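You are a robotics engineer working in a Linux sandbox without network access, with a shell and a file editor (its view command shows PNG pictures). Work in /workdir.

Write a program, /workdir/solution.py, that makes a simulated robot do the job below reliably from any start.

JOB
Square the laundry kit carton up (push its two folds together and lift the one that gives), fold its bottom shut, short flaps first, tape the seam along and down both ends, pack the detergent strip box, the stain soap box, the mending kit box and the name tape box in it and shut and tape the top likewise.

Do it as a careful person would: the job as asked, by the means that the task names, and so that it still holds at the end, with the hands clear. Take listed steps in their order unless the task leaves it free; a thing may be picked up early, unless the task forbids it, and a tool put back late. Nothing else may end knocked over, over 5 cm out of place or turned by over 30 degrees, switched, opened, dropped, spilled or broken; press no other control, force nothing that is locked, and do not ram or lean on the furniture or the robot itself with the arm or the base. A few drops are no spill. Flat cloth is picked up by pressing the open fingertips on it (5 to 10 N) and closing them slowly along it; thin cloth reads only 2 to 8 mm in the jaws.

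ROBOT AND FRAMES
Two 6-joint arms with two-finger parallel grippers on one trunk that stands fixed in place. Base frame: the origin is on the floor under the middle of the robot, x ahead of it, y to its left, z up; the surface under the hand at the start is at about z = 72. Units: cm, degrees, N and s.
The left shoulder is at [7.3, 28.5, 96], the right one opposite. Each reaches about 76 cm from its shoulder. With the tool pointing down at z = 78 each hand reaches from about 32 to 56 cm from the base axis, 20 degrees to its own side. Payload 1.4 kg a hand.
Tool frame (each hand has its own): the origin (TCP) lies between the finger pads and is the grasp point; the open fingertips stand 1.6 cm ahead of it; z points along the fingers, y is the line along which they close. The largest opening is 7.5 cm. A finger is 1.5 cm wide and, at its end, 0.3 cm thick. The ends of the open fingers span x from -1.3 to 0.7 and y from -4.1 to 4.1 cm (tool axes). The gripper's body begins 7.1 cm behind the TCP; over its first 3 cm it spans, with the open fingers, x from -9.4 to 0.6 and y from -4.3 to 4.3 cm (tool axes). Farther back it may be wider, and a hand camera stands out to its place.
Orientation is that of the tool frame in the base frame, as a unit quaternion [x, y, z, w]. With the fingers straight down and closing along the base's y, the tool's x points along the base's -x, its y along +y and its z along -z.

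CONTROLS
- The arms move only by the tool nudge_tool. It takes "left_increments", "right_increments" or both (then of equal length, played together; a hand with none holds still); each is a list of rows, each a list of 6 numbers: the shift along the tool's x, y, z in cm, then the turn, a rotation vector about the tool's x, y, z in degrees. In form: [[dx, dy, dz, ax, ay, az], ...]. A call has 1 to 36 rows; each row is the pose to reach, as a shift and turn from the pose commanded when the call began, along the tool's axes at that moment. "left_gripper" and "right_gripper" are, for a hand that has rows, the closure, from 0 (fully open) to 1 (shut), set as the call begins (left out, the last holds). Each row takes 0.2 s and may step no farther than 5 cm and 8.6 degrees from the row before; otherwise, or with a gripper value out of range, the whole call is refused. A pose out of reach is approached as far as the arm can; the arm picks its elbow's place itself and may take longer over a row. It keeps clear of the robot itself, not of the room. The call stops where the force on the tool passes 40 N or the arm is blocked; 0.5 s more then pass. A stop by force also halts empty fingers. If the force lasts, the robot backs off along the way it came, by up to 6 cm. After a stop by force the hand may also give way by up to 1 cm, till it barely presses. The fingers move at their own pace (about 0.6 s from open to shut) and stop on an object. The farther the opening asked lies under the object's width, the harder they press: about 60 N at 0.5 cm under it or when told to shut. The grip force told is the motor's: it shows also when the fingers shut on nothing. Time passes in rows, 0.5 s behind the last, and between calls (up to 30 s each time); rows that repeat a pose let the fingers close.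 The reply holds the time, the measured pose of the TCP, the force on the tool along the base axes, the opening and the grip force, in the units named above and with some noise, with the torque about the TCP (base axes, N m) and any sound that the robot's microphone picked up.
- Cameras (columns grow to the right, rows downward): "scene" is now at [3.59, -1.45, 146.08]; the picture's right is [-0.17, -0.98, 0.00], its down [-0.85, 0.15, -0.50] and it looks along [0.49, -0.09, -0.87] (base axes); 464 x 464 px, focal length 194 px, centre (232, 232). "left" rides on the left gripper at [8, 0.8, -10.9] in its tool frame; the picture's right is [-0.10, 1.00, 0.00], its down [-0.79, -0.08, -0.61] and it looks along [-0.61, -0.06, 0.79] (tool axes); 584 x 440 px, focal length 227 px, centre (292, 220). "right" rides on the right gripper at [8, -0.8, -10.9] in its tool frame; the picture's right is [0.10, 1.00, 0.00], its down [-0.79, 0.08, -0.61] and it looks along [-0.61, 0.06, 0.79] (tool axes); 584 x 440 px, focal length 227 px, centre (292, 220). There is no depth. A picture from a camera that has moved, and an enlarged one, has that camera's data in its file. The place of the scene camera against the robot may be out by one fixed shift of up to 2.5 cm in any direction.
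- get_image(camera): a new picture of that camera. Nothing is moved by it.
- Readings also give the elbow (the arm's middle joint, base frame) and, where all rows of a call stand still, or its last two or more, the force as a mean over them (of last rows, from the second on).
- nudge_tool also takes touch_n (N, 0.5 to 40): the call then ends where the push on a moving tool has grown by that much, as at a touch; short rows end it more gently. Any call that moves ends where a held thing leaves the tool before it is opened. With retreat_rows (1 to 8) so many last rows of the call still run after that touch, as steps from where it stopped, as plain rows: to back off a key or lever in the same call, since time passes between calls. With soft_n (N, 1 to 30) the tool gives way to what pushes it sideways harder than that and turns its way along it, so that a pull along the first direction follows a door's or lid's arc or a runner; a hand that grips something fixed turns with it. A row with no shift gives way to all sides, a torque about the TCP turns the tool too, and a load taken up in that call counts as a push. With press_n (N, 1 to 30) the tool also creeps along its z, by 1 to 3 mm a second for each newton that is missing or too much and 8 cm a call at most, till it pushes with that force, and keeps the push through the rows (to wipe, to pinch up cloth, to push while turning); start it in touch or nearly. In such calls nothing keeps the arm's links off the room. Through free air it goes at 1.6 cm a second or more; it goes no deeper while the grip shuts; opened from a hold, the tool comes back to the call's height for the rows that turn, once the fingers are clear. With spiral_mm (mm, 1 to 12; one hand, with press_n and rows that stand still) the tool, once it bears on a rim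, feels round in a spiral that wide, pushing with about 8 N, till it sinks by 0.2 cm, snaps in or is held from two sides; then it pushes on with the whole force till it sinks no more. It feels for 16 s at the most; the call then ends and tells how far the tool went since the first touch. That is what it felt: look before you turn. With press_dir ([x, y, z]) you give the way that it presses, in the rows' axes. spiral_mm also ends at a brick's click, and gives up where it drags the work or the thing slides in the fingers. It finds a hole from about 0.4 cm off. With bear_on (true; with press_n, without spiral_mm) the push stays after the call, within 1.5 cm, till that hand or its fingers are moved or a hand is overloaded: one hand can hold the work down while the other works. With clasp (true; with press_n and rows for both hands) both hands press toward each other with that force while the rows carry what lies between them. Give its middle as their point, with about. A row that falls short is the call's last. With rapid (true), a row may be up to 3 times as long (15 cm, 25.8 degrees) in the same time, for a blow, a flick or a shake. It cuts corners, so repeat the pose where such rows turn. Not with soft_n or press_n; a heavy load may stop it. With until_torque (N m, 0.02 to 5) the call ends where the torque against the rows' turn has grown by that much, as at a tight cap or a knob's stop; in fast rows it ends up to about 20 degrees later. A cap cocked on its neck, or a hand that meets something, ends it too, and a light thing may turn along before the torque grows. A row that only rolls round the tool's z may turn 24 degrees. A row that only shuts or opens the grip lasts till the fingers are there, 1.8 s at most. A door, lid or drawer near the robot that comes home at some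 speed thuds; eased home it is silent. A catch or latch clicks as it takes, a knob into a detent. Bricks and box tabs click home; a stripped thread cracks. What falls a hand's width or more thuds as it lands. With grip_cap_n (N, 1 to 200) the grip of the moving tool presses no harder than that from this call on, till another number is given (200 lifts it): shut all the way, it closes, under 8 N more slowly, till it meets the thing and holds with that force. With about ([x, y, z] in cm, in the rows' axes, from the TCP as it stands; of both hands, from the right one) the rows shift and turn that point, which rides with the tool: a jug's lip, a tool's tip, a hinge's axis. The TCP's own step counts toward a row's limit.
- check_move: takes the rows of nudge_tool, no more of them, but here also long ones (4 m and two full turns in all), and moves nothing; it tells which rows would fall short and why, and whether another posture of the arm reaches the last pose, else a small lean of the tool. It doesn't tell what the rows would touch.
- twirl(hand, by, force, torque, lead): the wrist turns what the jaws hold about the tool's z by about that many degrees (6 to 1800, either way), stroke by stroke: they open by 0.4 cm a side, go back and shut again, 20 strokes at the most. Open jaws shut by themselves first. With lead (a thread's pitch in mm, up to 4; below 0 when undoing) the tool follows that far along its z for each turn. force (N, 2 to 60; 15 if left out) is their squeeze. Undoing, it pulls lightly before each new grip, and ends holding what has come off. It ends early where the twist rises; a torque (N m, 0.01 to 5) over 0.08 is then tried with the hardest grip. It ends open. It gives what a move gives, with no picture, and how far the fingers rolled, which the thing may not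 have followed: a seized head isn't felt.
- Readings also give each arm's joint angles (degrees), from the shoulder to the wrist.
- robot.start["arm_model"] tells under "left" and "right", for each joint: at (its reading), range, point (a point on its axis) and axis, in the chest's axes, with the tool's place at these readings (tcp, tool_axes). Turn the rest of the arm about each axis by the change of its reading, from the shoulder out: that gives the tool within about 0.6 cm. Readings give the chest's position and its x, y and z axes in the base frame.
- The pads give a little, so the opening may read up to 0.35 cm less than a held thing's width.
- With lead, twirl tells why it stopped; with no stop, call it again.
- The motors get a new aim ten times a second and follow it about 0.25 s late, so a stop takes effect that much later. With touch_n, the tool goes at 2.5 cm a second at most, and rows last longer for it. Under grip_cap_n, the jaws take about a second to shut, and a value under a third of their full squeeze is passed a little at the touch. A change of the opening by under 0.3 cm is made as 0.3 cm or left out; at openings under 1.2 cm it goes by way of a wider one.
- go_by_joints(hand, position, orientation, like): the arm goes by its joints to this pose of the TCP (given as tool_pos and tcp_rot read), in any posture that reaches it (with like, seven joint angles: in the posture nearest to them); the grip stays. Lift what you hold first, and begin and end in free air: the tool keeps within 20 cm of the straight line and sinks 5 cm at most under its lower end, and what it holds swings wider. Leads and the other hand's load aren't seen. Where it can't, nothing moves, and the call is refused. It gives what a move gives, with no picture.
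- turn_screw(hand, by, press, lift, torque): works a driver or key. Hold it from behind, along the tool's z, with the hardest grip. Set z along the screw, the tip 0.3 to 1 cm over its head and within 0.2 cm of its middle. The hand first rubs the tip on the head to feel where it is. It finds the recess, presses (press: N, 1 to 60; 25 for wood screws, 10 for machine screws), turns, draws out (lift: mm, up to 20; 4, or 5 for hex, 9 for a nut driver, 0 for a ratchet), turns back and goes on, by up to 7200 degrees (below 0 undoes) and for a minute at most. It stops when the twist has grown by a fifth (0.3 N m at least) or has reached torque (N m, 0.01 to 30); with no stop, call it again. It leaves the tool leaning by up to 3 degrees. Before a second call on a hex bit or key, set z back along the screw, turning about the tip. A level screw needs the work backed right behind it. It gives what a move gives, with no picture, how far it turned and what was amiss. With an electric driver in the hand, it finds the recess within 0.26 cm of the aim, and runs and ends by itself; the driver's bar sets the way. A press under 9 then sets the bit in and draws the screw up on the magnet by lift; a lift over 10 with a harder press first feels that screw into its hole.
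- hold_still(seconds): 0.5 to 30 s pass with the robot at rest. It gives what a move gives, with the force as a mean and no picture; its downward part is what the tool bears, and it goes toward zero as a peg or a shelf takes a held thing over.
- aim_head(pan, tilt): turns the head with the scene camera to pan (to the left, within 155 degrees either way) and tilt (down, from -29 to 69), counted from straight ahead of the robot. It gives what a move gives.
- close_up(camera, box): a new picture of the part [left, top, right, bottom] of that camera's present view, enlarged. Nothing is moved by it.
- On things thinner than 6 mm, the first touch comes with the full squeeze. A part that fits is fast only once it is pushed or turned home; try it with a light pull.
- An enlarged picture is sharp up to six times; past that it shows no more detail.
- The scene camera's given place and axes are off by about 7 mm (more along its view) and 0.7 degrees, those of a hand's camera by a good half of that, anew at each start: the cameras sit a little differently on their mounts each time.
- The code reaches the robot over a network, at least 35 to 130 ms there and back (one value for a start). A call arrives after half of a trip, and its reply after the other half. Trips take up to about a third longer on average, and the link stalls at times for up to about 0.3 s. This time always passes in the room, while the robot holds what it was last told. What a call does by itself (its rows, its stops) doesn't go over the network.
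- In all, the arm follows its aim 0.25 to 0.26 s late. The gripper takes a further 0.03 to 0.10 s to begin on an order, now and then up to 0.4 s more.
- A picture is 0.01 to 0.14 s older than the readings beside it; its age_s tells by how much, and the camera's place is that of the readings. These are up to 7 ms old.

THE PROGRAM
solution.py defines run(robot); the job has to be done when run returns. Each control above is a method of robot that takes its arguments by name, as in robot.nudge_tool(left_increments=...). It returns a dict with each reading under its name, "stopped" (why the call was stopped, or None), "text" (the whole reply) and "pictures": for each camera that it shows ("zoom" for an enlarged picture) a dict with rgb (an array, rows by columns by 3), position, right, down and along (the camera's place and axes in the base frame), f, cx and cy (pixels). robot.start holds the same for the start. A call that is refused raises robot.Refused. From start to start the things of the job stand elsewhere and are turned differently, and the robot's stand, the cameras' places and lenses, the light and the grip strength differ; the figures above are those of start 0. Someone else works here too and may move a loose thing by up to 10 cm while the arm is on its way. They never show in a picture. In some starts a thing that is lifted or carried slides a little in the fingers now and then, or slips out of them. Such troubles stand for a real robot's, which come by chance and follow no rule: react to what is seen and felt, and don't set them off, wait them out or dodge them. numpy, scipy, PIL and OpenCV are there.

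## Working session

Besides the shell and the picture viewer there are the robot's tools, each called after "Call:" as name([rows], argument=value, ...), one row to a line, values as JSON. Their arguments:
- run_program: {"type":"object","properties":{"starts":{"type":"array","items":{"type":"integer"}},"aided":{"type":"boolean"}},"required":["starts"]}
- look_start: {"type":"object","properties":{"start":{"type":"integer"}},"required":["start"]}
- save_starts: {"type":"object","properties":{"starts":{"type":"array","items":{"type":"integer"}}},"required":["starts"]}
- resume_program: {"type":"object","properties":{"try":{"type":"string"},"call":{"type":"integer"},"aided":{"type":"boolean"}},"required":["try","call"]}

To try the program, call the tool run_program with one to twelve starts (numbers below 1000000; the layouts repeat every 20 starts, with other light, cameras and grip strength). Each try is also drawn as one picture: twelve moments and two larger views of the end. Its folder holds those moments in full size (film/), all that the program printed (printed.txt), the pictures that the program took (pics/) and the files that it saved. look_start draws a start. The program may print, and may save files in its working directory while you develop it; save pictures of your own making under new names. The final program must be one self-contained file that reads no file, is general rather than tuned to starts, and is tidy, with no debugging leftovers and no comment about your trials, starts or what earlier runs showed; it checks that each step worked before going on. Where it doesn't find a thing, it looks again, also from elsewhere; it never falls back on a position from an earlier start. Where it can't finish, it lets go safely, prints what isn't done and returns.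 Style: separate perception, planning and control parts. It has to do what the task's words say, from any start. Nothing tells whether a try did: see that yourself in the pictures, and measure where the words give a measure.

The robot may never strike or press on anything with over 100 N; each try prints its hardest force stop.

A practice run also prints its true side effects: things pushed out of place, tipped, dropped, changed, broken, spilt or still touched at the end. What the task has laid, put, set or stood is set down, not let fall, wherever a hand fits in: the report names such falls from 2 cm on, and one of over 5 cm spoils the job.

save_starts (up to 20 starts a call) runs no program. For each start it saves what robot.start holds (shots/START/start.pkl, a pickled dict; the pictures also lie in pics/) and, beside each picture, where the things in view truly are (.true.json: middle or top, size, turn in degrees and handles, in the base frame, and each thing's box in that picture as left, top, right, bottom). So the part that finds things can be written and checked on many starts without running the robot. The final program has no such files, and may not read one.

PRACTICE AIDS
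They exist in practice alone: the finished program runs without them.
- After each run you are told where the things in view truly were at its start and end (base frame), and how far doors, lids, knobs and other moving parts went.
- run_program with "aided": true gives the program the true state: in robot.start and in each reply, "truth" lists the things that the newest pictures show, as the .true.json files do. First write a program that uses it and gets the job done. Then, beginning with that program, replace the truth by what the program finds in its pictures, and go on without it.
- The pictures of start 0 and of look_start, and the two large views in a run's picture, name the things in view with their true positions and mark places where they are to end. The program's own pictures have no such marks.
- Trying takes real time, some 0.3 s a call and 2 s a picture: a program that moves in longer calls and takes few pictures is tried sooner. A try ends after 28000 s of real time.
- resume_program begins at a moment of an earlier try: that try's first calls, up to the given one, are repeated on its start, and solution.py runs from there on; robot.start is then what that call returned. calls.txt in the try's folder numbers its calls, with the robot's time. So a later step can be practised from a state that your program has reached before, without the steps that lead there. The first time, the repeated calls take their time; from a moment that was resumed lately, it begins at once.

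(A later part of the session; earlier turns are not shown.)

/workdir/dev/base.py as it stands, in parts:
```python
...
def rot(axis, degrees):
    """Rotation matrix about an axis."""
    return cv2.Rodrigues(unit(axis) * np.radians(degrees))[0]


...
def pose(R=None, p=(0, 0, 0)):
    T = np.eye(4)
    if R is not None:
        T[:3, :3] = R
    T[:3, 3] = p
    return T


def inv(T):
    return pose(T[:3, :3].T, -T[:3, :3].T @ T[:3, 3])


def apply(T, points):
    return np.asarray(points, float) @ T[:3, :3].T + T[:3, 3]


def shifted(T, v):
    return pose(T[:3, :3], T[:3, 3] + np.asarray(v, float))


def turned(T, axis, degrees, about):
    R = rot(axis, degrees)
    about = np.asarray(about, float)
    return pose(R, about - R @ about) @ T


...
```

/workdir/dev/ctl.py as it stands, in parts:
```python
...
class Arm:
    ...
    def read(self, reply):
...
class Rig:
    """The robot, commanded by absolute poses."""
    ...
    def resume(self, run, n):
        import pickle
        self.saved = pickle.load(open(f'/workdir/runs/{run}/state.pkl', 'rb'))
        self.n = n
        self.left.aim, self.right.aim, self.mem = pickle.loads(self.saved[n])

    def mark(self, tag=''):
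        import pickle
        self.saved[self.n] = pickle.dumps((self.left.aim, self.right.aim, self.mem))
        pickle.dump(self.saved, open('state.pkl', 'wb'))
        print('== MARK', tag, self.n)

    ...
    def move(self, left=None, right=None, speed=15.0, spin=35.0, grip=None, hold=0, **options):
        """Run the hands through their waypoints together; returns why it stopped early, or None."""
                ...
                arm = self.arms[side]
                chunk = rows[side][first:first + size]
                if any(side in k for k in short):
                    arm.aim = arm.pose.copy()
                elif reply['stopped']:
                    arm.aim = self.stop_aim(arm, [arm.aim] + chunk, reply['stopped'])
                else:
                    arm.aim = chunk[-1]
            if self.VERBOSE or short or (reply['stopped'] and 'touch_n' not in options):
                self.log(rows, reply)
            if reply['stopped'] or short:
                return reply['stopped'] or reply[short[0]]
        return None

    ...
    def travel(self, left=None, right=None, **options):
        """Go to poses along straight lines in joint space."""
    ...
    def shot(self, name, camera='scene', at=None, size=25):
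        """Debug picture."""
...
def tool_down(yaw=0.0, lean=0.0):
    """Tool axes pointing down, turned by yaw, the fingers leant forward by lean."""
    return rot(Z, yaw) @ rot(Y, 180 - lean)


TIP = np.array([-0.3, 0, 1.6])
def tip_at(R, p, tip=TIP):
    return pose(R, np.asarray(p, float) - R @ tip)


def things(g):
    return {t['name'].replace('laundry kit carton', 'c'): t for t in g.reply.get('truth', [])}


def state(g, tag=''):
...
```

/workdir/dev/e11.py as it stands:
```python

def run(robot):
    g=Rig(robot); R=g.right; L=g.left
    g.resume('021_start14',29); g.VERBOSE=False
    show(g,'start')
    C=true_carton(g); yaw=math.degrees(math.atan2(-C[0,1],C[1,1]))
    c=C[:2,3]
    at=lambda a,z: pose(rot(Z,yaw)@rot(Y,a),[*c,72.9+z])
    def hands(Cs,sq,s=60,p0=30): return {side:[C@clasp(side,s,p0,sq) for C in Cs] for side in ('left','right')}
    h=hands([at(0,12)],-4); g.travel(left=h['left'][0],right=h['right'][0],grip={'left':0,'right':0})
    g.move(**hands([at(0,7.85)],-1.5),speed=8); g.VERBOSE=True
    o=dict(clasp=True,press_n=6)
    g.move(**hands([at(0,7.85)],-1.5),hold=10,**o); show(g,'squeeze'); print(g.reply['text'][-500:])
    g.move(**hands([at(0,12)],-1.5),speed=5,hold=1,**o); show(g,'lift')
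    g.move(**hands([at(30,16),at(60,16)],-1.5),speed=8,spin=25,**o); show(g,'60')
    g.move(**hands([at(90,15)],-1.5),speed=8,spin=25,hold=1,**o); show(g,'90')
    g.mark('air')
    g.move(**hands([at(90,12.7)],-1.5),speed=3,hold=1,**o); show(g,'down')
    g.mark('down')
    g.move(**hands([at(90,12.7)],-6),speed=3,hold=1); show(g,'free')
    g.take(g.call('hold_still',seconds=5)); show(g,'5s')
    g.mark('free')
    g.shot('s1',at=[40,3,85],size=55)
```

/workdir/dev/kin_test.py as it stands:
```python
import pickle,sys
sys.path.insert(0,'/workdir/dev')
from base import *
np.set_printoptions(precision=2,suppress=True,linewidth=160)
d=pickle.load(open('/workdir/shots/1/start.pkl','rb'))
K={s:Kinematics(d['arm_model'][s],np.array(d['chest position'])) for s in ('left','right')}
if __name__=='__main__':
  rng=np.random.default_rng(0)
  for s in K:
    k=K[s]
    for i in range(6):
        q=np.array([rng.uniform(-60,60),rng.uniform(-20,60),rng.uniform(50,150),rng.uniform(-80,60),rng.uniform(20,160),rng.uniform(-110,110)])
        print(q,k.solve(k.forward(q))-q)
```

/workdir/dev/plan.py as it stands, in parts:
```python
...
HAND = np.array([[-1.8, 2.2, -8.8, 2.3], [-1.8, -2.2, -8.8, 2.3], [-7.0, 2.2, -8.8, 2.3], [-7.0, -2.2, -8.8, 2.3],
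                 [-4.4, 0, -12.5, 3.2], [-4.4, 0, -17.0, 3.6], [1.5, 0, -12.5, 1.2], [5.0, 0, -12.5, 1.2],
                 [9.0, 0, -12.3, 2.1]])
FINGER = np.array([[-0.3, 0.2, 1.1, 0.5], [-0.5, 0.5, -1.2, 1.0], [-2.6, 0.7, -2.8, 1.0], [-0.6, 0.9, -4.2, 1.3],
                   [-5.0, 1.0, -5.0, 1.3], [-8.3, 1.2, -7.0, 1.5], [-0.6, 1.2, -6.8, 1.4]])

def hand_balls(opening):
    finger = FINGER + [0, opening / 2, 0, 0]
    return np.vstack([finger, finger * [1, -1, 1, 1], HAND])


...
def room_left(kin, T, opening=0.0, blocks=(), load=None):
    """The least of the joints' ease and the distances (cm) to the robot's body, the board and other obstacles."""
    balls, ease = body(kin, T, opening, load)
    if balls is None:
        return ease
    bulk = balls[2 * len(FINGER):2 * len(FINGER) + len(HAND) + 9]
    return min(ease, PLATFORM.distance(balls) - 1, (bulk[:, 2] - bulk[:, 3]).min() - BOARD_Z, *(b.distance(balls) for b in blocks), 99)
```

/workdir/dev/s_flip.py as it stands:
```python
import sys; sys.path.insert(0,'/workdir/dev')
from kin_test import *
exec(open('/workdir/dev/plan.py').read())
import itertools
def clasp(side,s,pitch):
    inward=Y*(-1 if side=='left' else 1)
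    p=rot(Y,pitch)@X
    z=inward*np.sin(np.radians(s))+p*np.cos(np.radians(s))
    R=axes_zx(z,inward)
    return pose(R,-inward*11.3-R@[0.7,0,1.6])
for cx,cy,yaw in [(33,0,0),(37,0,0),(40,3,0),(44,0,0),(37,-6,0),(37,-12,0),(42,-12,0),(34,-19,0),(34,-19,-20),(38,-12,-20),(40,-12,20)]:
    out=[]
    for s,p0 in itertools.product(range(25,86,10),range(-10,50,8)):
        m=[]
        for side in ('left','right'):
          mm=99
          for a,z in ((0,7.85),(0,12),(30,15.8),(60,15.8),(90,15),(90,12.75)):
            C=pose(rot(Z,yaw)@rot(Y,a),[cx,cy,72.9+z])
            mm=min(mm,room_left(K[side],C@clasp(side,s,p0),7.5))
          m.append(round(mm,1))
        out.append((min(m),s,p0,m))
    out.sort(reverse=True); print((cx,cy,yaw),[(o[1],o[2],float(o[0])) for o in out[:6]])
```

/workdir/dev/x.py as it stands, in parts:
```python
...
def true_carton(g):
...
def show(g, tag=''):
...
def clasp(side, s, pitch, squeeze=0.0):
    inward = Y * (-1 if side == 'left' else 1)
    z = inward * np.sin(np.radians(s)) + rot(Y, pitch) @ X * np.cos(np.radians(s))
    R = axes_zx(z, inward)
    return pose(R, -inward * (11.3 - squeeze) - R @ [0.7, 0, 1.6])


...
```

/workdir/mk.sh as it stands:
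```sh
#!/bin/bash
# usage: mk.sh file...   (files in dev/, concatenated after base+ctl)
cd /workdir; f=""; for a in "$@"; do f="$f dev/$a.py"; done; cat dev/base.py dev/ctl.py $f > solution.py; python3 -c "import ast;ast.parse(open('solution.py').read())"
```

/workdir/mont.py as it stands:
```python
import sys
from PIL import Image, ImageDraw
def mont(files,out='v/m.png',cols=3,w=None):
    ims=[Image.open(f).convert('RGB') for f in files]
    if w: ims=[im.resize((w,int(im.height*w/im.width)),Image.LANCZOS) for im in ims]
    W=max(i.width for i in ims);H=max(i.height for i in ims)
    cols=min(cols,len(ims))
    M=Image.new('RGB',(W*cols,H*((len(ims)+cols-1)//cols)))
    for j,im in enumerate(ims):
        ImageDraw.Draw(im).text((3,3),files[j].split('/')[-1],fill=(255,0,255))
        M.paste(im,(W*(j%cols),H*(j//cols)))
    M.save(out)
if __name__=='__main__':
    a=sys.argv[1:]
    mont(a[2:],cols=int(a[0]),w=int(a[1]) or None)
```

Call:
resume_program(try="021_start14", call=29, aided=true)

```text
start 14: the program ran to its end; ended at 101 s after 11 calls; force stops 0; side effects: none; picture: runs/023_start14/film.png
truly, at the start (base frame, cm): laundry kit carton middle [40.0, 3.5, 73.1], turned -90.0 degrees; detergent strip box middle [60.0, 23.8, 74.1], turned 161.0 degrees; laundry kit carton inside top [35.5, 3.5, 80.7], turned -90.0 degrees; stain soap box middle [31.5, 37.8, 74.4], turned -4.0 degrees; mending kit box middle [46.0, 35.6, 74.0], turned 179.0 degrees; name tape box middle [28.5, 28.0, 74.1], turned -93.0 degrees; laundry kit carton back bottom flap middle [31.1, -11.5, 74.0], turned to 0.0 degrees (shut 90.0, open 0.0); laundry kit carton front bottom flap middle [31.1, 3.5, 73.1], turned to 0.0 degrees (shut 90.0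, open 0.0); laundry kit carton left bottom flap middle [31.5, 7.0, 73.7], turned to 0.0 degrees (shut 90.0, open 0.0); laundry kit carton back wall middle [40.0, -11.5, 74.0], turned to 178.0 degrees (shut 90.0, open 0.0); black work board middle [41.0, -5.0, 72.4], turned -90.0 degrees; laundry kit carton left wall middle [40.0, 7.0, 73.7], turned to 2.0 degrees (shut 90.0, open 0.0); laundry kit carton back top flap middle [48.9, -11.5, 74.0], turned to 0.0 degrees (shut 90.0, open 0.0); laundry kit carton front top flap middle [48.9, 3.5, 73.1], turned to 0.0 degrees (shut 90.0, open 0.0); laundry kit carton left top flap middle [48.5, 7.0, 73.7], turned to 0.0 degrees (shut 90.0, open 0.0); red tape gun middle [41.4, -38.0, 75.8], turned 0.0 degrees
truly, at the end (base frame, cm): laundry kit carton middle [38.7, 5.7, 73.1], turned -97.0 degrees; detergent strip box middle [60.1, 23.8, 74.1], turned 161.0 degrees; stain soap box middle [31.5, 37.8, 74.4], turned -4.0 degrees; mending kit box middle [46.0, 35.6, 74.0], turned 179.0 degrees; name tape box middle [28.5, 28.0, 74.1], turned -93.0 degrees; laundry kit carton left wall middle [39.8, 15.3, 80.7], turned to 78.7 degrees (shut 90.0, open 0.0); laundry kit carton right top flap middle [45.6, -7.8, 80.6], turned to 0.5 degrees (shut 90.0, open 0.0); laundry kit carton right wall middle [37.2, -6.9, 80.6], turned to 78.7 degrees (shut 90.0, open 0.0); laundry kit carton left top flap middle [48.3, 14.3, 80.6], turned to 1.2 degrees (shut 90.0, open 0.0); laundry kit carton left bottom flap middle [31.4, 16.4, 80.7], turned to 0.0 degrees (shut 90.0, open 0.0); laundry kit carton back top flap middle [47.2, 1.7, 88.2], turned to 0.0 degrees (shut 90.0, open 0.0); laundry kit carton right bottom flap middle [28.8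, -5.8, 80.6], turned to -0.0 degrees (shut 90.0, open 0.0); laundry kit carton back wall middle [38.3, 2.8, 88.2], turned to 101.3 degrees (shut 90.0, open 0.0); black work board middle [41.0, -5.0, 72.4], turned -90.0 degrees; laundry kit carton back bottom flap middle [29.5, 3.8, 88.2], turned to 0.0 degrees (shut 90.0, open 0.0); laundry kit carton front top flap middle [47.5, 4.6, 73.1], turned to 0.1 degrees (shut 90.0, open 0.0)
truly, parts that move: laundry kit carton back bottom flap turns from 90 (shut) to 0 (open) degrees: 0 at the start, 0 to 0 on the way, 0 at the end; laundry kit carton front bottom flap turns from 90 (shut) to 0 (open) degrees: 0 at the start, 0 to 0.5 on the way, 0.5 at the end; laundry kit carton left bottom flap turns from 90 (shut) to 0 (open) degrees: 0 at the start, 0 to 0 on the way, 0 at the end; laundry kit carton back wall turns from 90 (shut) to 0 (open) degrees: 178 at the start, 98.3 to 178 on the way, 101.3 at the end; laundry kit carton left wall turns from 90 (shut) to 0 (open) degrees: 2 at the start, 2 to 81.7 on the way, 78.7 at the end; laundry kit carton back top flap turns from 90 (shut) to 0 (open) degrees: 0 at the start, 0 to 0 on the way, 0 at the end; laundry kit carton front top flap turns from 90 (shut) to 0 (open) degrees: 0 at the start, 0 to 0.1 on the way, 0.1 at the end; laundry kit carton left top flap turns from 90 (shut) to 0 (open) degrees: 0 at the start, 0 to 1.3 on the way, 1.2 at the end
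58] r=[-2.0, 0.7, -0.2] F=[-8.2, 4.9, 11.0] w=7.43 R p=[40.2, -11.7, 81.5] e=[-0.01, -0.42, 0.61] r=[0.5, -0.6, -0.3] F=[-9.7, -8.9, 16.0] w=7.41
>> squeeze C[40.2  3.3 80.6] ex[ 1.    0.01 -0.  ] ey[-0.01  1.    0.04] Lw=81 Rw=81 FL [-8.2  4.9 11. ] FR [-9.7 -8.9 16. ]
, 0.0]
right_wrist_force: [-9.7, -8.9, 16.0]
right_mean force: [-9.31, -9.13, 15.58]
right_torque: [-2.03, 0.58, -0.97]
right_width: 7.41
right_finger_force: 0.0
right_joint angles: [3.2, 52.5, 0.0, 139.3, -75.1, 32.3, 93.3]
right_elbow: [28.9, -28.71, 112.1]
left joints allow a turn about the tool's z of: [200.0, -30.0]
right joints allow a turn about the tool's z of: [20.0, -180.0]
chest position: [-0.08, 0.0, 96.03]
chest axes: [[1.0, 0.0, 0.0007], [0.0, 1.0, 0.0001], [-0.0007, -0.0001, 1.0]]
#33 t=85.7 L p=[39.8, 17.1, 84.9] e=[-0.1, -0.67, -0.1] r=[-0.8, 0.7, -0.1] F=[0.0, 0.7, 0.4] w=7.49 R p=[40.2, -10.5, 84.8] e=[-0.05, 0.74, -0.15] r=[-0.7, -0.4, -0.3] F=[-0.5, -0.1, -0.2] w=7.49
>> lift C[40.2  3.3 80.7] ex[ 1.    0.01 -0.  ] ey[-0.01  1.    0.04] Lw=81 Rw=81 FL [0.  0.7 0.4] FR [-0.5 -0.1 -0.2]
#34 t=88.7 L p=[40.2, 16.0, 88.9] e=[0.15, -1.86, -0.15] r=[-0.1, -0.2, 0.2] F=[-0.6, 2.5, 1.1] w=7.49 R p=[40.4, -9.3, 88.6] e=[0.08, 1.93, -0.49] r=[-2.3, -0.7, -0.5] F=[-0.4, -2.6, 0.3] w=7.49
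>> 60 C[40.   3.9 81.3] ex[ 1.   -0.   -0.01] ey[ 0.  1. -0.] Lw=80 Rw=80 FL [-0.6  2.5  1.1] FR [-0.4 -2.6  0.3]
#35 t=90.8 L p=[40.4, 15.0, 88.2] e=[0.22, -2.82, 0.1] r=[-0.8, 0.2, 0.5] F=[-0.1, 1.4, 0.4] w=7.49 R p=[40.4, -8.3, 87.7] e=[-0.07, 2.91, -0.36] r=[-1.4, -0.6, 0.1] F=[-2.1, -0.9, 0.4] w=7.49
>> 90 C[38.1  3.8 83.9] ex[ 0.99 -0.15 -0.  ] ey[ 0.14  0.97 -0.19] Lw=59 Rw=59 FL [-0.1  1.4  0.4] FR [-2.1 -0.9  0.4]
== MARK air 35
#36 t=92.3 L p=[40.2, 14.4, 85.9] e=[0.1, -3.42, 0.17] r=[-0.5, 0.5, 0.2] F=[0.9, 1.5, 0.7] w=7.49 R p=[40.4, -7.8, 85.5] e=[-0.11, 3.44, -0.26] r=[-1.6, -0.6, 0.2] F=[-0.5, -2.1, -0.3] w=7.49
>> down C[37.5  4.1 84.3] ex[ 0.97 -0.25 -0.04] ey[ 0.24  0.95 -0.21] Lw=51 Rw=51 FL [0.9 1.5 0.7] FR [-0.5 -2.1 -0.3]
== MARK down 36
#37 t=94.8 L p=[40.2, 18.7, 85.7] e=[0.13, -3.61, -0.06] r=[-0.7, 0.4, 0.5] F=[-0.4, 0.1, 0.4] w=7.49 R p=[40.6, -12.1, 85.8] e=[0.09, 3.68, 0.06] r=[-0.4, -0.2, -0.4] F=[-1.2, 1.1, 0.0] w=7.49
>> free C[38.5  4.1 80.6] ex[ 0.99 -0.12 -0.  ] ey[0.12 0.99 0.06] Lw=79 Rw=79 FL [-0.4  0.1  0.4] FR [-1.2  1.1  0. ]
>> 5s C[38.5  4.1 80.6] ex[ 0.99 -0.12 -0.  ] ey[0.12 0.99 0.06] Lw=79 Rw=79 FL [-0.4 -0.8  0.1] FR [ 0.4 -0.7  0.5]
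== MARK free 38
```

```bash
cd /workdir && python3 - <<'E'
s=open('dev/plan.py').read()
s=s.replace("""    return np.vstack([finger, finger * [1, -1, 1, 1], HAND])""","""    return np.vstack([np.stack([finger, finger * [1, -1, 1, 1]], 1).reshape(-1, 4), HAND])""")
s=s.replace("bulk = balls[2 * len(FINGER):2 * len(FINGER) + len(HAND) + 9]","bulk = balls[4:2 * len(FINGER) + len(HAND) + 9]")
s=s.replace("[-8.3, 1.2, -7.0, 1.5]","[-8.8, 1.1, -6.8, 1.6]")
open('dev/plan.py','w').write(s)
s=open('dev/s_flip.py').read()
s=s.replace("-inward*11.3-R","-inward*11.3+Z*1.8-R").replace("range(25,86,10),range(-10,50,8)","range(25,86,7),range(-10,50,6)")
open('dev/s_flip.py','w').write(s)
E
python3 dev/s_flip.py
```

```text
(33, 0, 0) [(53, 44, 2.4), (60, 44, 1.8), (53, 38, 1.8), (60, 38, 1.7), (46, 44, 1.6), (67, 32, 1.0)]
(37, 0, 0) [(53, 38, 2.4), (53, 32, 2.3), (60, 44, 1.8), (60, 32, 1.8), (46, 32, 1.8), (60, 38, 1.7)]
(40, 3, 0) [(60, 32, 1.8), (53, 32, 1.6), (60, 26, 1.5), (67, 26, 1.3), (53, 26, 1.1), (46, 32, 1.1)]
(44, 0, 0) [(53, 26, 2.6), (60, 20, 2.1), (60, 26, 1.9), (60, 32, 1.8), (46, 26, 1.8), (74, 14, 1.7)]
(37, -6, 0) [(60, 32, 1.1), (46, 32, 1.1), (53, 32, 1.0), (39, 32, 0.9), (60, 38, 0.8), (67, 32, 0.5)]
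(37, -12, 0) [(39, 32, -0.6), (39, 26, -0.6), (32, 32, -0.6), (32, 26, -0.6), (46, 26, -0.7), (46, 32, -0.8)]
(42, -12, 0) [(39, 20, 0.2), (32, 20, 0.1), (46, 20, 0.0), (25, 20, -0.1), (53, 20, -0.6), (53, 26, -0.8)]
(34, -19, 0) [(32, 20, -2.9), (32, 26, -3.0), (32, 14, -3.0), (25, 38, -3.0), (32, 38, -3.1), (32, 32, -3.1)]
(34, -19, -20) [(67, 44, 0.7), (74, 44, -0.2), (60, 38, -0.3), (74, 38, -0.4), (67, 38, -0.6), (74, 32, -1.2)]
(38, -12, -20) [(81, 20, 0.5), (81, 14, 0.5), (74, 26, 0.5), (81, 26, 0.2), (67, 26, -0.0), (74, 20, -0.1)]
(40, -12, 20) [(25, 8, -5.8), (32, 20, -5.9), (32, 2, -5.9), (25, 20, -5.9), (25, 14, -5.9), (25, 2, -5.9)]
```

```bash
cd /workdir && sed -i 's/-inward \* (11.3 - squeeze) - R/-inward * (11.3 - squeeze) + 1.8 * Z - R/' dev/x.py && sed -i "s/s=60,p0=30/s=53,p0=30/; s/; print(g.reply\['text'\]\[-500:\])//; s/; g.VERBOSE=True//" dev/e11.py && sed -i 's/hold=10,\*\*o/hold=14,**o/; s/press_n=6/press_n=8/' dev/e11.py && ./mk.sh plan x e11
```

```text
(no output)
```

Call:
resume_program(try="021_start14", call=29, aided=true)

```text
start 14: the program ran to its end; ended at 102 s after 11 calls; force stops 0; side effects: lk carton left top is still touched; picture: runs/024_start14/film.png
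truly, at the start (base frame, cm): laundry kit carton middle [40.0, 3.5, 73.1], turned -90.0 degrees; detergent strip box middle [60.0, 23.8, 74.1], turned 161.0 degrees; laundry kit carton inside top [35.5, 3.5, 80.7], turned -90.0 degrees; stain soap box middle [31.5, 37.8, 74.4], turned -4.0 degrees; mending kit box middle [46.0, 35.6, 74.0], turned 179.0 degrees; name tape box middle [28.5, 28.0, 74.1], turned -93.0 degrees; laundry kit carton back bottom flap middle [31.1, -11.5, 74.0], turned to 0.0 degrees (shut 90.0, open 0.0); laundry kit carton front bottom flap middle [31.1, 3.5, 73.1], turned to 0.0 degrees (shut 90.0, open 0.0); laundry kit carton left bottom flap middle [31.5, 7.0, 73.7], turned to 0.0 degrees (shut 90.0, open 0.0); laundry kit carton back wall middle [40.0, -11.5, 74.0], turned to 178.0 degrees (shut 90.0, open 0.0); black work board middle [41.0, -5.0, 72.4], turned -90.0 degrees; laundry kit carton left wall middle [40.0, 7.0, 73.7], turned to 2.0 degrees (shut 90.0, open 0.0); laundry kit carton back top flap middle [48.9, -11.5, 74.0], turned to 0.0 degrees (shut 90.0, open 0.0); laundry kit carton front top flap middle [48.9, 3.5, 73.1], turned to 0.0 degrees (shut 90.0, open 0.0); laundry kit carton left top flap middle [48.5, 7.0, 73.7], turned to 0.0 degrees (shut 90.0, open 0.0); red tape gun middle [41.4, -38.0, 75.8], turned 0.0 degrees
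truly, at the end (base frame, cm): laundry kit carton middle [39.4, 7.9, 73.6], turned -90.0 degrees; detergent strip box middle [60.1, 23.8, 74.1], turned 161.0 degrees; stain soap box middle [31.5, 37.8, 74.4], turned -4.0 degrees; mending kit box middle [46.0, 35.6, 74.0], turned 179.0 degrees; name tape box middle [28.5, 28.0, 74.1], turned -93.0 degrees; laundry kit carton right wall middle [40.1, -4.7, 81.1], turned to 78.3 degrees (shut 90.0, open 0.0); laundry kit carton left wall middle [40.2, 17.6, 81.1], turned to 78.3 degrees (shut 90.0, open 0.0); laundry kit carton left top flap middle [48.7, 17.6, 80.3], turned to -1.0 degrees (shut 90.0, open 0.0); laundry kit carton right top flap middle [48.5, -4.9, 80.3], turned to -1.4 degrees (shut 90.0, open 0.0); laundry kit carton back wall middle [40.8, 5.0, 88.6], turned to 101.7 degrees (shut 90.0, open 0.0); laundry kit carton back top flap middle [49.6, 4.9, 87.5], turned to 4.4 degrees (shut 90.0, open 0.0); laundry kit carton right bottom flap middle [31.6, -4.7, 81.9], turned to -0.0 degrees (shut 90.0, open 0.0); laundry kit carton left bottom flap middle [31.7, 17.7, 81.9], turned to 0.0 degrees (shut 90.0, open 0.0); black work board middle [41.0, -5.0, 72.4], turned -90.0 degrees; laundry kit carton back bottom flap middle [32.0, 5.0, 89.4], turned to 0.0 degrees (shut 90.0, open 0.0); laundry kit carton front top flap middle [48.3, 7.9, 73.1], turned to 5.4 degrees (shut 90.0, open 0.0)
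truly, parts that move: laundry kit carton back bottom flap turns from 90 (shut) to 0 (open) degrees: 0 at the start, 0 to 0 on the way, 0 at the end; laundry kit carton front bottom flap turns from 90 (shut) to 0 (open) degrees: 0 at the start, 0 to 0.5 on the way, 0.4 at the end; laundry kit carton left bottom flap turns from 90 (shut) to 0 (open) degrees: 0 at the start, 0 to 0 on the way, 0 at the end; laundry kit carton back wall turns from 90 (shut) to 0 (open) degrees: 178 at the start, 92.5 to 178 on the way, 101.7 at the end; laundry kit carton left wall turns from 90 (shut) to 0 (open) degrees: 2 at the start, 2 to 87.5 on the way, 78.3 at the end; laundry kit carton back top flap turns from 90 (shut) to 0 (open) degrees: 0 at the start, 0 to 16.1 on the way, 4.4 at the end; laundry kit carton front top flap turns from 90 (shut) to 0 (open) degrees: 0 at the start, 0 to 5.4 on the way, 5.4 at the end; laundry kit carton left top flap turns from 90 (shut) to 0 (open) degrees: 0 at the start, -1 to 1.5 on the way, -1 at the end
>> start C[40.2  3.3 80.7] ex[1.   0.01 0.  ] ey[-0.01  1.    0.03] Lw=82 Rw=82 FL [-0.4 -0.5 -0.3] FR [ 0.2 -0.1 -0.2]
>> squeeze C[41.   2.9 80.8] ex[1.   0.09 0.  ] ey[-0.09  1.    0.01] Lw=88 Rw=88 FL [-1.3  7.6  0.5] FR [ 0.6 -8.1  0.2]
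>> lift C[40.9  3.  81. ] ex[ 1.    0.08 -0.  ] ey[-0.08  1.   -0.01] Lw=88 Rw=88 FL [-0.6  8.2 -0.4] FR [ 1.4 -7.8 -1.7]
>> 60 C[39.5  5.2 82. ] ex[ 1. -0. -0.] ey[ 0.    1.   -0.05] Lw=65 Rw=65 FL [-1.7  0.6  1.2] FR [-1.4 -0.5 -0.5]
>> 90 C[39.9  5.4 80.6] ex[ 1.   -0.01 -0.06] ey[0.02 1.   0.08] Bt=16 Lw=73 Rt=-2 Rw=73 FL [ 1.1  6.6 13.7] FR [  0.7 -14.4  11.4]
== MARK air 35
>> down C[39.9  5.3 80.6] ex[ 1.   -0.01 -0.07] ey[0.02 1.   0.09] Bt=16 Lw=72 Rt=-2 Rw=72 FL [-0.4  7.1 23.7] FR [ -2.  -18.9  19.4]
== MARK down 36
>> free C[40.2  6.3 81.1] ex[ 1.   -0.01 -0.09] ey[0.02 1.   0.05] Bt=4 Lw=78 Rw=78 FL [ 0.5 -3.3 17.4] FR [-0.9  0.3  0.1]
>> 5s C[40.1  6.3 81.1] ex[ 1.   -0.01 -0.1 ] ey[0.02 1.   0.05] Bt=4 Lw=78 Rw=78 FL [ 1.2 -3.6 17.9] FR [-0.1 -0.7  0.5]
== MARK free 38
```

```bash
cd /workdir && cat > dev/e12.py <<'E'

def run(robot):
    g=Rig(robot); R=g.right; L=g.left
    g.resume('021_start14',29); g.VERBOSE=False
    C=true_carton(g); yaw=math.degrees(math.atan2(-C[0,1],C[1,1]))
    c=C[:2,3]
    at=lambda a,z: pose(rot(Z,yaw)@rot(Y,a),[*c,72.9+z])
    def hands(Cs,sq,s=53,p0=30): return {side:[C@clasp(side,s,p0,sq) for C in Cs] for side in ('left','right')}
    h=hands([at(0,12)],-4); g.travel(left=h['left'][0],right=h['right'][0],grip={'left':0,'right':0})
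    g.move(**hands([at(0,7.85)],-1.5),speed=8); g.VERBOSE=True
    o=dict(clasp=True,press_n=8)
    g.move(**hands([at(0,7.85)],-1.5),hold=14,**o); show(g,'squeeze')
    g.mark('sq')
    for z in (8.85,9.85,11):
        g.move(**hands([at(0,z)],-1.5),speed=3,hold=2,**o); show(g,'lift')
    g.shot('l','left'); g.shot('r','right'); g.shot('s',at=[40,3,80],size=55)
E
./mk.sh plan x e12
```

```text
(no output)
```

Call:
resume_program(try="021_start14", call=29, aided=true)

```text
start 14: the program ran to its end; ended at 90 s after 10 calls; force stops 0; side effects: lk carton right is still touched; lk carton left is still touched; picture: runs/025_start14/film.png
truly, at the start (base frame, cm): laundry kit carton middle [40.0, 3.5, 73.1], turned -90.0 degrees; detergent strip box middle [60.0, 23.8, 74.1], turned 161.0 degrees; laundry kit carton inside top [35.5, 3.5, 80.7], turned -90.0 degrees; stain soap box middle [31.5, 37.8, 74.4], turned -4.0 degrees; mending kit box middle [46.0, 35.6, 74.0], turned 179.0 degrees; name tape box middle [28.5, 28.0, 74.1], turned -93.0 degrees; laundry kit carton back bottom flap middle [31.1, -11.5, 74.0], turned to 0.0 degrees (shut 90.0, open 0.0); laundry kit carton front bottom flap middle [31.1, 3.5, 73.1], turned to 0.0 degrees (shut 90.0, open 0.0); laundry kit carton left bottom flap middle [31.5, 7.0, 73.7], turned to 0.0 degrees (shut 90.0, open 0.0); laundry kit carton back wall middle [40.0, -11.5, 74.0], turned to 178.0 degrees (shut 90.0, open 0.0); black work board middle [41.0, -5.0, 72.4], turned -90.0 degrees; laundry kit carton left wall middle [40.0, 7.0, 73.7], turned to 2.0 degrees (shut 90.0, open 0.0); laundry kit carton back top flap middle [48.9, -11.5, 74.0], turned to 0.0 degrees (shut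 90.0, open 0.0); laundry kit carton front top flap middle [48.9, 3.5, 73.1], turned to 0.0 degrees (shut 90.0, open 0.0); laundry kit carton left top flap middle [48.5, 7.0, 73.7], turned to 0.0 degrees (shut 90.0, open 0.0); red tape gun middle [41.4, -38.0, 75.8], turned 0.0 degrees
truly, at the end (base frame, cm): laundry kit carton middle [41.9, 4.4, 78.6], turned -79.0 degrees; detergent strip box middle [60.0, 23.8, 74.1], turned 161.0 degrees; laundry kit carton inside top [36.8, 7.3, 85.2], turned -79.0 degrees; stain soap box middle [31.5, 37.8, 74.4], turned -4.0 degrees; mending kit box middle [46.0, 35.6, 74.0], turned 179.0 degrees; laundry kit carton left wall middle [40.3, 12.6, 80.6], turned to 48.6 degrees (shut 90.0, open 0.0); laundry kit carton right wall middle [44.0, -6.5, 91.6], turned to 48.6 degrees (shut 90.0, open 0.0); laundry kit carton right bottom flap middle [35.7, -8.1, 91.6], turned to -0.0 degrees (shut 90.0, open 0.0); laundry kit carton left top flap middle [48.6, 14.1, 80.6], turned to 1.2 degrees (shut 90.0, open 0.0); laundry kit carton left bottom flap middle [31.9, 10.9, 80.6], turned to 0.0 degrees (shut 90.0, open 0.0); black work board middle [41.0, -5.0, 72.4], turned -90.0 degrees; laundry kit carton back wall middle [42.4, 1.7, 93.6], turned to 131.4 degrees (shut 90.0, open 0.0); laundry kit carton right top flap middle [52.4, -4.8, 91.6], turned to -0.0 degrees (shut 90.0, open 0.0); laundry kit carton back bottom flap middle [33.7, 0.0, 93.6], turned to 0.0 degrees (shut 90.0, open 0.0); laundry kit carton front bottom flap middle [33.2, 2.7, 78.6], turned to 0.5 degrees (shut 90.0, open 0.0); laundry kit carton front top flap middle [50.6, 6.1, 78.6], turned to 0.1 degrees (shut 90.0, open 0.0)
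truly, parts that move: laundry kit carton back bottom flap turns from 90 (shut) to 0 (open) degrees: 0 at the start, 0 to 0 on the way, 0 at the end; laundry kit carton front bottom flap turns from 90 (shut) to 0 (open) degrees: 0 at the start, 0 to 0.5 on the way, 0.5 at the end; laundry kit carton left bottom flap turns from 90 (shut) to 0 (open) degrees: 0 at the start, 0 to 0 on the way, 0 at the end; laundry kit carton back wall turns from 90 (shut) to 0 (open) degrees: 178 at the start, 93.3 to 178 on the way, 131.4 at the end; laundry kit carton left wall turns from 90 (shut) to 0 (open) degrees: 2 at the start, 2 to 86.7 on the way, 48.6 at the end; laundry kit carton back top flap turns from 90 (shut) to 0 (open) degrees: 0 at the start, 0 to 0 on the way, 0 at the end; laundry kit carton front top flap turns from 90 (shut) to 0 (open) degrees: 0 at the start, 0 to 0.1 on the way, 0.1 at the end; laundry kit carton left top flap turns from 90 (shut) to 0 (open) degrees: 0 at the start, 0 to 1.3 on the way, 1.2 at the end
#32 t=84.8 L p=[40.2, 15.8, 82.5] e=[0.57, -1.92, -0.29] r=[0.5, 0.9, 2.2] F=[-1.2, 7.9, 0.3] w=7.49 R p=[40.9, -9.4, 82.2] e=[0.85, 1.83, -0.52] r=[-1.6, 1.1, -3.4] F=[0.6, -8.0, 0.3] w=7.49
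>> squeeze C[41.   2.9 81. ] ex[ 1.    0.09 -0.  ] ey[-0.09  1.   -0.  ] Lw=87 Rw=87 FL [-1.2  7.9  0.3] FR [ 0.6 -8.   0.3]
== MARK sq 32
#33 t=86.2 L p=[40.3, 15.8, 83.4] e=[0.64, -1.96, -0.4] r=[0.6, 0.5, 2.5] F=[-1.2, 8.8, 0.1] w=7.49 R p=[41.0, -9.3, 83.3] e=[0.96, 1.88, -0.47] r=[-1.5, 0.2, -3.8] F=[0.8, -8.2, -1.1] w=7.49
>> lift C[41.   2.9 81.2] ex[1.   0.08 0.  ] ey[-0.08  1.   -0.02] Lw=86 Rw=86 FL [-1.2  8.8  0.1] FR [ 0.8 -8.2 -1.1]
#34 t=87.6 L p=[39.8, 14.7, 84.6] e=[0.16, -3.05, -0.2] r=[-0.0, 0.7, 0.5] F=[0.7, 1.9, -0.1] w=7.49 R p=[40.3, -8.1, 84.5] e=[0.29, 3.1, -0.28] r=[-0.9, 0.0, -1.4] F=[-0.3, -1.8, -0.9] w=7.49
>> lift C[42.1  3.1 85.2] ex[0.98 0.19 0.  ] ey[-0.18  0.94 -0.29] Lw=59 Rw=59 FL [ 0.7  1.9 -0.1] FR [-0.3 -1.8 -0.9]
#35 t=89.0 L p=[39.7, 13.9, 85.8] e=[0.05, -3.88, -0.13] r=[-0.4, 0.7, -0.0] F=[-0.1, 1.5, 0.3] w=7.49 R p=[40.2, -7.3, 85.7] e=[0.15, 3.95, -0.22] r=[-0.7, 0.1, -0.9] F=[0.6, -1.1, -0.5] w=7.49
>> lift C[42.1  3.  86.1] ex[0.98 0.19 0.  ] ey[-0.18  0.92 -0.35] Lw=49 Rw=49 FL [-0.1  1.5  0.3] FR [ 0.6 -1.1 -0.5]
```

```bash
cd /workdir && r=$(ls -d runs/* | tail -1); python3 mont.py 3 560 $r/l.png $r/r.png $r/s.png
```

```text
(no output)
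```

View /workdir/v/m.png

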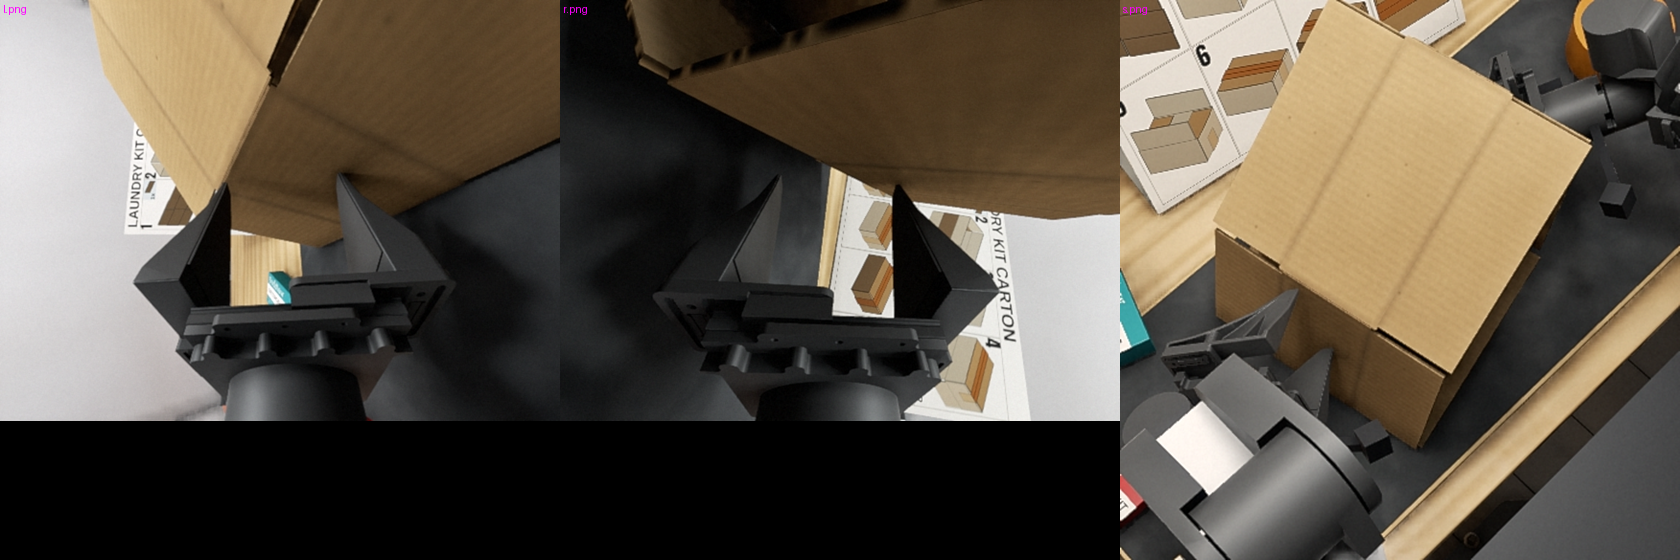

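```bash
cd /workdir && cat > dev/sq.py <<'E'

def square(g):
    R=g.right; L=g.left
    c=things(g)['c']; B=pose(rot(Z,c['yaw']+90),[*c['centre'][:2],72.9])   # front wall centre
    D=tool_down()
    FACE=np.array([-0.3,0.95,-0.6])
    lp=lambda y,z,lean=28: B@tip_at(rot(X,-lean)@D,[0,y,z])
    rp=lambda y,z,lean=4,fw=0: B@tip_at(rot(X,lean)@tool_down(0,fw),[0,y,z])
    fp=lambda a,r,lean=-25: B@tip_at(rot(X,lean)@tool_down(0,28),[0,-10.8-r*np.cos(np.radians(a)),r*np.sin(np.radians(a))],FACE)
    tip=lambda a: apply(inv(B)@a.pose,TIP).round(2)[1:]
    g.travel(left=lp(11.6,4),right=rp(-27.5,4),grip={'left':1,'right':1})
    g.move(left=lp(11.6,-2),speed=2,touch_n=8); zl=tip(L)[1]
    g.move(right=rp(-27.5,-2),speed=2,touch_n=8); zr=tip(R)[1]
    g.move(left=lp(11.6,zl-.2),right=rp(-27.5,zr+.2),speed=3,hold=1)
    g.move(left=lp(7.8,zl-.2),right=rp(-17.3,zr+.5),speed=4,hold=1)
    g.move(right=rp(-17.3,zr+3),speed=2,hold=1); state(g,'lift')
    way=((18,4,14.8),(28,3.5,14.6),(40,2.0,14.4),(55,1.0,14.2),(70,0.3,14),(85,0,13.5),(97,0,13.2))
    g.move(left=[lp(9.3+min(a,50)/50*1.5,zl-.2) for a,_,_ in way],right=[rp(-11-r*np.cos(np.radians(a))+ex,zr+.2+r*np.sin(np.radians(a)),4,a*.25) for a,ex,r in way],speed=5); state(g,'90')
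    g.move(right=fp(102,14.6),speed=4,spin=20); state(g,'roll')
    g.move(left=[lp(13,4),lp(28,14)],speed=8); state(g,'left off')
    g.move(right=[fp(a,14.3) for a in (112,125,141)],speed=5,hold=5); state(g,'over')
    g.move(right=[fp(a,14.5) for a in (125,110,95,85)]+[fp(70,17,-10)],speed=6); state(g,'back')
    g.move(right=shifted(R.aim,[0,-6,5]))
    g.mark('square')
E
cat > dev/e13.py <<'E'

def run(robot):
    g=Rig(robot); R=g.right; L=g.left; g.VERBOSE=False
    square(g)
    C=true_carton(g); yaw=math.degrees(math.atan2(-C[0,1],C[1,1]))
    c=C[:2,3]
    at=lambda a,z: pose(rot(Z,yaw)@rot(Y,a),[*c,72.9+z])
    def hands(Cs,sq,s=53,p0=30): return {side:[C@clasp(side,s,p0,sq) for C in Cs] for side in ('left','right')}
    h=hands([at(0,12)],-4); g.travel(left=h['left'][0],right=h['right'][0],grip={'left':0,'right':0})
    g.move(**hands([at(0,7.85)],-1.5),speed=8); g.VERBOSE=True
    o=dict(clasp=True,press_n=6)
    g.move(**hands([at(0,7.85)],-1.5),hold=14,**o); show(g,'squeeze')
    g.mark('sq')
    for z in (8.85,9.85,11,11):
        g.move(**hands([at(0,z)],-1.5),speed=3,hold=2,**o); show(g,'lift')
E
./mk.sh plan x sq e13
```

```text
(no output)
```

Call:
run_program(starts=[18], aided=true)

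```text
start 18: the program ran to its end; ended at 56 s after 19 calls; force stops 1, the hardest at 41 N; side effects: none; picture: runs/026_start18/film.png
truly, at the start (base frame, cm): laundry kit carton middle [39.0, 2.3, 73.1], turned -91.0 degrees; detergent strip box middle [47.8, 25.2, 74.3], turned 122.0 degrees; laundry kit carton inside top [34.5, 2.4, 80.7], turned -91.0 degrees; stain soap box middle [35.4, 24.9, 74.4], turned 117.0 degrees; mending kit box middle [35.3, 35.8, 74.0], turned 173.0 degrees; name tape box middle [27.8, 27.0, 74.1], turned -94.0 degrees; laundry kit carton left bottom flap middle [30.5, 5.9, 73.7], turned to 0.0 degrees (shut 90.0, open 0.0); laundry kit carton front bottom flap middle [30.1, 2.4, 73.1], turned to 0.0 degrees (shut 90.0, open 0.0); laundry kit carton left wall middle [39.0, 5.8, 73.7], turned to 2.0 degrees (shut 90.0, open 0.0); laundry kit carton back bottom flap middle [29.9, -12.6, 74.0], turned to 0.0 degrees (shut 90.0, open 0.0); black work board middle [39.8, -6.2, 72.4], turned -91.0 degrees; laundry kit carton back wall middle [38.7, -12.7, 74.0], turned to 178.0 degrees (shut 90.0, open 0.0); laundry kit carton left top flap middle [47.5, 5.7, 73.7], turned to 0.0 degrees (shut 90.0, open 0.0); laundry kit carton front top flap middle [47.8, 2.2, 73.1], turned to 0.0 degrees (shut 90.0, open 0.0); laundry kit carton back top flap middle [47.6, -12.8, 74.0], turned to 0.0 degrees (shut 90.0, open 0.0)
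truly, at the end (base frame, cm): laundry kit carton middle [38.3, 2.9, 73.1], turned -94.0 degrees; detergent strip box middle [47.8, 25.2, 74.3], turned 122.0 degrees; laundry kit carton inside top [33.9, 3.2, 80.7], turned -94.0 degrees; stain soap box middle [35.4, 24.9, 74.4], turned 117.0 degrees; mending kit box middle [35.3, 35.8, 74.0], turned 173.0 degrees; name tape box middle [27.8, 26.9, 74.1], turned -94.0 degrees; laundry kit carton back wall middle [37.4, -12.1, 74.0], turned to 178.0 degrees (shut 90.0, open 0.0); laundry kit carton left wall middle [38.5, 6.4, 73.7], turned to 2.0 degrees (shut 90.0, open 0.0); black work board middle [39.8, -6.2, 72.4], turned -91.0 degrees; laundry kit carton left bottom flap middle [30.1, 7.0, 73.7], turned to 0.2 degrees (shut 90.0, open 0.0); laundry kit carton back bottom flap middle [28.5, -11.5, 74.0], turned to 0.4 degrees (shut 90.0, open 0.0); laundry kit carton front bottom flap middle [29.4, 3.5, 73.1], turned to -0.0 degrees (shut 90.0, open 0.0); laundry kit carton left top flap middle [47.0, 5.9, 73.7], turned to 0.2 degrees (shut 90.0, open 0.0); laundry kit carton back top flap middle [46.2, -12.6, 74.0], turned to 0.5 degrees (shut 90.0, open 0.0); laundry kit carton front top flap middle [47.2, 2.3, 73.1], turned to -0.0 degrees (shut 90.0, open 0.0); red tape gun middle [39.7, -39.2, 75.8], turned -1.0 degrees
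truly, parts that move: laundry kit carton left bottom flap turns from 90 (shut) to 0 (open) degrees: 0 at the start, 0 to 0.2 on the way, 0.2 at the end; laundry kit carton front bottom flap turns from 90 (shut) to 0 (open) degrees: 0 at the start, -0.2 to 0 on the way, -0 at the end; laundry kit carton left wall turns from 90 (shut) to 0 (open) degrees: 2 at the start, 2 to 2 on the way, 2 at the end; laundry kit carton back bottom flap turns from 90 (shut) to 0 (open) degrees: 0 at the start, 0 to 0.4 on the way, 0.4 at the end; laundry kit carton back wall turns from 90 (shut) to 0 (open) degrees: 178 at the start, 178 to 178 on the way, 178 at the end; laundry kit carton left top flap turns from 90 (shut) to 0 (open) degrees: 0 at the start, 0 to 0.2 on the way, 0.2 at the end; laundry kit carton front top flap turns from 90 (shut) to 0 (open) degrees: 0 at the start, -0.2 to 0 on the way, -0 at the end; laundry kit carton back top flap turns from 90 (shut) to 0 (open) degrees: 0 at the start, 0 to 0.5 on the way, 0.5 at the end
#5 t=13.5 L p=[38.8, 14.4, 74.3] e=[0.0, 0.0, 0.0] r=[0.0, 0.0, 0.0] F=[1.5, 3.7, 5.5] w=0.0 R p=[37.3, -23.1, 75.5] e=[0.0, 0.0, 0.0] r=[0.0, 0.0, 0.0] F=[0.8, -0.3, 0.5] w=0.0 | stops so far: 1, the hardest at 41 N | STOP stopped in row 14 (left hand): the force on the tool passed its limit at 41 N (the readings are from after the stop); the commanded pose is now the measured one
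>> lift C[38.7, 4.1, 73.8] yaw-93.0 tilt4 Lw=2
>> 90 C[38.4, 3.8, 73.6] yaw-94.0 tilt2 Lw=2
>> roll C[38.4, 3.8, 73.1] yaw-94.0 tilt0 Lw=2
>> left off C[38.3, 2.9, 73.1] yaw-94.0 tilt0 Lw=2
>> over C[38.3, 2.9, 73.1] yaw-94.0 tilt0 Lw=2
>> back C[38.3, 2.9, 73.1] yaw-94.0 tilt0 Lw=2
== MARK square 12
#15 t=50.2 L p=[38.0, 7.5, 82.8] e=[-0.41, -3.79, 0.1] r=[-0.7, 0.3, -0.3] F=[0.0, 0.3, -0.1] w=7.51 R p=[36.7, -13.6, 82.1] e=[-0.02, 4.07, -0.61] r=[1.0, 2.2, -0.5] F=[-0.3, -0.8, 1.6] w=7.51 | stops so far: 1, the hardest at 41 N
>> squeeze C[37.9 -3.2 70.6] ex[ 1.   -0.06  0.  ] ey[0.04 0.61 0.79] Lw=2 FL [ 0.   0.3 -0.1] FR [-0.3 -0.8  1.6]
== MARK sq 15
#16 t=51.6 L p=[38.0, 6.5, 83.9] e=[-0.47, -4.79, 0.12] r=[-0.7, 0.0, -0.2] F=[0.0, -0.2, -0.9] w=7.51 R p=[36.9, -12.6, 83.5] e=[0.18, 5.0, -0.23] r=[1.0, 0.8, -0.5] F=[1.0, -0.4, -1.2] w=7.51 | stops so far: 1, the hardest at 41 N
>> lift C[37.9 -3.2 70.6] ex[ 1.   -0.06  0.  ] ey[0.04 0.61 0.79] Lw=2 FL [ 0.  -0.2 -0.9] FR [ 1.  -0.4 -1.2]
#17 t=53.1 L p=[38.0, 5.6, 84.9] e=[-0.47, -5.77, 0.17] r=[-0.8, -0.1, -0.3] F=[-0.1, 0.7, 0.2] w=7.51 R p=[37.1, -11.6, 84.8] e=[0.34, 6.04, 0.05] r=[1.1, -0.5, -0.5] F=[-1.3, -0.3, -0.1] w=7.51 | stops so far: 1, the hardest at 41 N
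>> lift C[37.9 -3.2 70.6] ex[ 1.   -0.06  0.  ] ey[0.04 0.61 0.79] Lw=2 FL [-0.1  0.7  0.2] FR [-1.3 -0.3 -0.1]
#18 t=54.5 L p=[38.0, 4.6, 86.1] e=[-0.48, -6.75, 0.2] r=[-0.9, -0.2, -0.2] F=[-0.5, -0.6, -1.2] w=7.51 R p=[37.2, -10.7, 86.0] e=[0.42, 6.96, 0.11] r=[1.1, -0.7, -0.5] F=[-1.0, 0.0, 0.3] w=7.51 | stops so far: 1, the hardest at 41 N
>> lift C[37.9 -3.2 70.6] ex[ 1.   -0.06  0.  ] ey[0.04 0.61 0.79] Lw=2 FL [-0.5 -0.6 -1.2] FR [-1.   0.   0.3]
#19 t=55.8 L p=[38.0, 3.8, 86.1] e=[-0.49, -7.52, 0.24] r=[-0.8, -0.2, -0.2] F=[0.9, -0.5, 0.8] w=7.51 R p=[37.1, -9.9, 86.0] e=[0.41, 7.72, 0.11] r=[1.1, -0.4, -0.5] F=[-0.1, 0.3, 0.9] w=7.51 | stops so far: 1, the hardest at 41 N
>> lift C[37.9 -3.2 70.6] ex[ 1.   -0.06  0.  ] ey[0.04 0.61 0.79] Lw=2 FL [ 0.9 -0.5  0.8] FR [-0.1  0.3  0.9]
```

```bash
cd /workdir && python3 - <<'E'
s=open('dev/ctl.py').read()
s=s.replace("""            if self.VERBOSE or short""","""            if not options.get('press_n'):
                import pickle
                with open('log.pkl', 'ab') as f:
                    for side in rows:
                        a = self.arms[side]
                        pickle.dump((side, a.aim, a.pose, a.q, a.force, a.torque, hold, bool(reply['stopped'])), f)
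            if self.VERBOSE or short""")
open('dev/ctl.py','w').write(s)
E
cat > dev/e14.py <<'E'

def run(robot):
    g=Rig(robot); R=g.right; L=g.left; g.VERBOSE=False
    rng=np.random.default_rng(1)
    g.move(left=shifted(L.aim,[0,20,0]))
    for yaw,lean,side,p in ((0,0,0,[38,-12]),(80,20,0,[45,-12]),(0,25,25,[40,-10]),(-60,10,-10,[33,-14])):
        Rr=rot(X,side)@tool_down(yaw,lean)
        g.travel(right=tip_at(Rr,[*p,78]),grip={'right':1})
        g.move(right=tip_at(Rr,[*p,72]),speed=2,touch_n=8)
        T=R.aim.copy()
        for k in range(10):
            d=np.array([*rng.uniform(-1.6,1.6,2),-rng.uniform(.5,1.1)])
            g.move(right=shifted(turned(T,Z,rng.uniform(-8,8),T[:3,3]),d),speed=6,hold=3)
        g.move(right=shifted(T,[0,0,5]))
E
./mk.sh plan x e14
```

```text
(no output)
```

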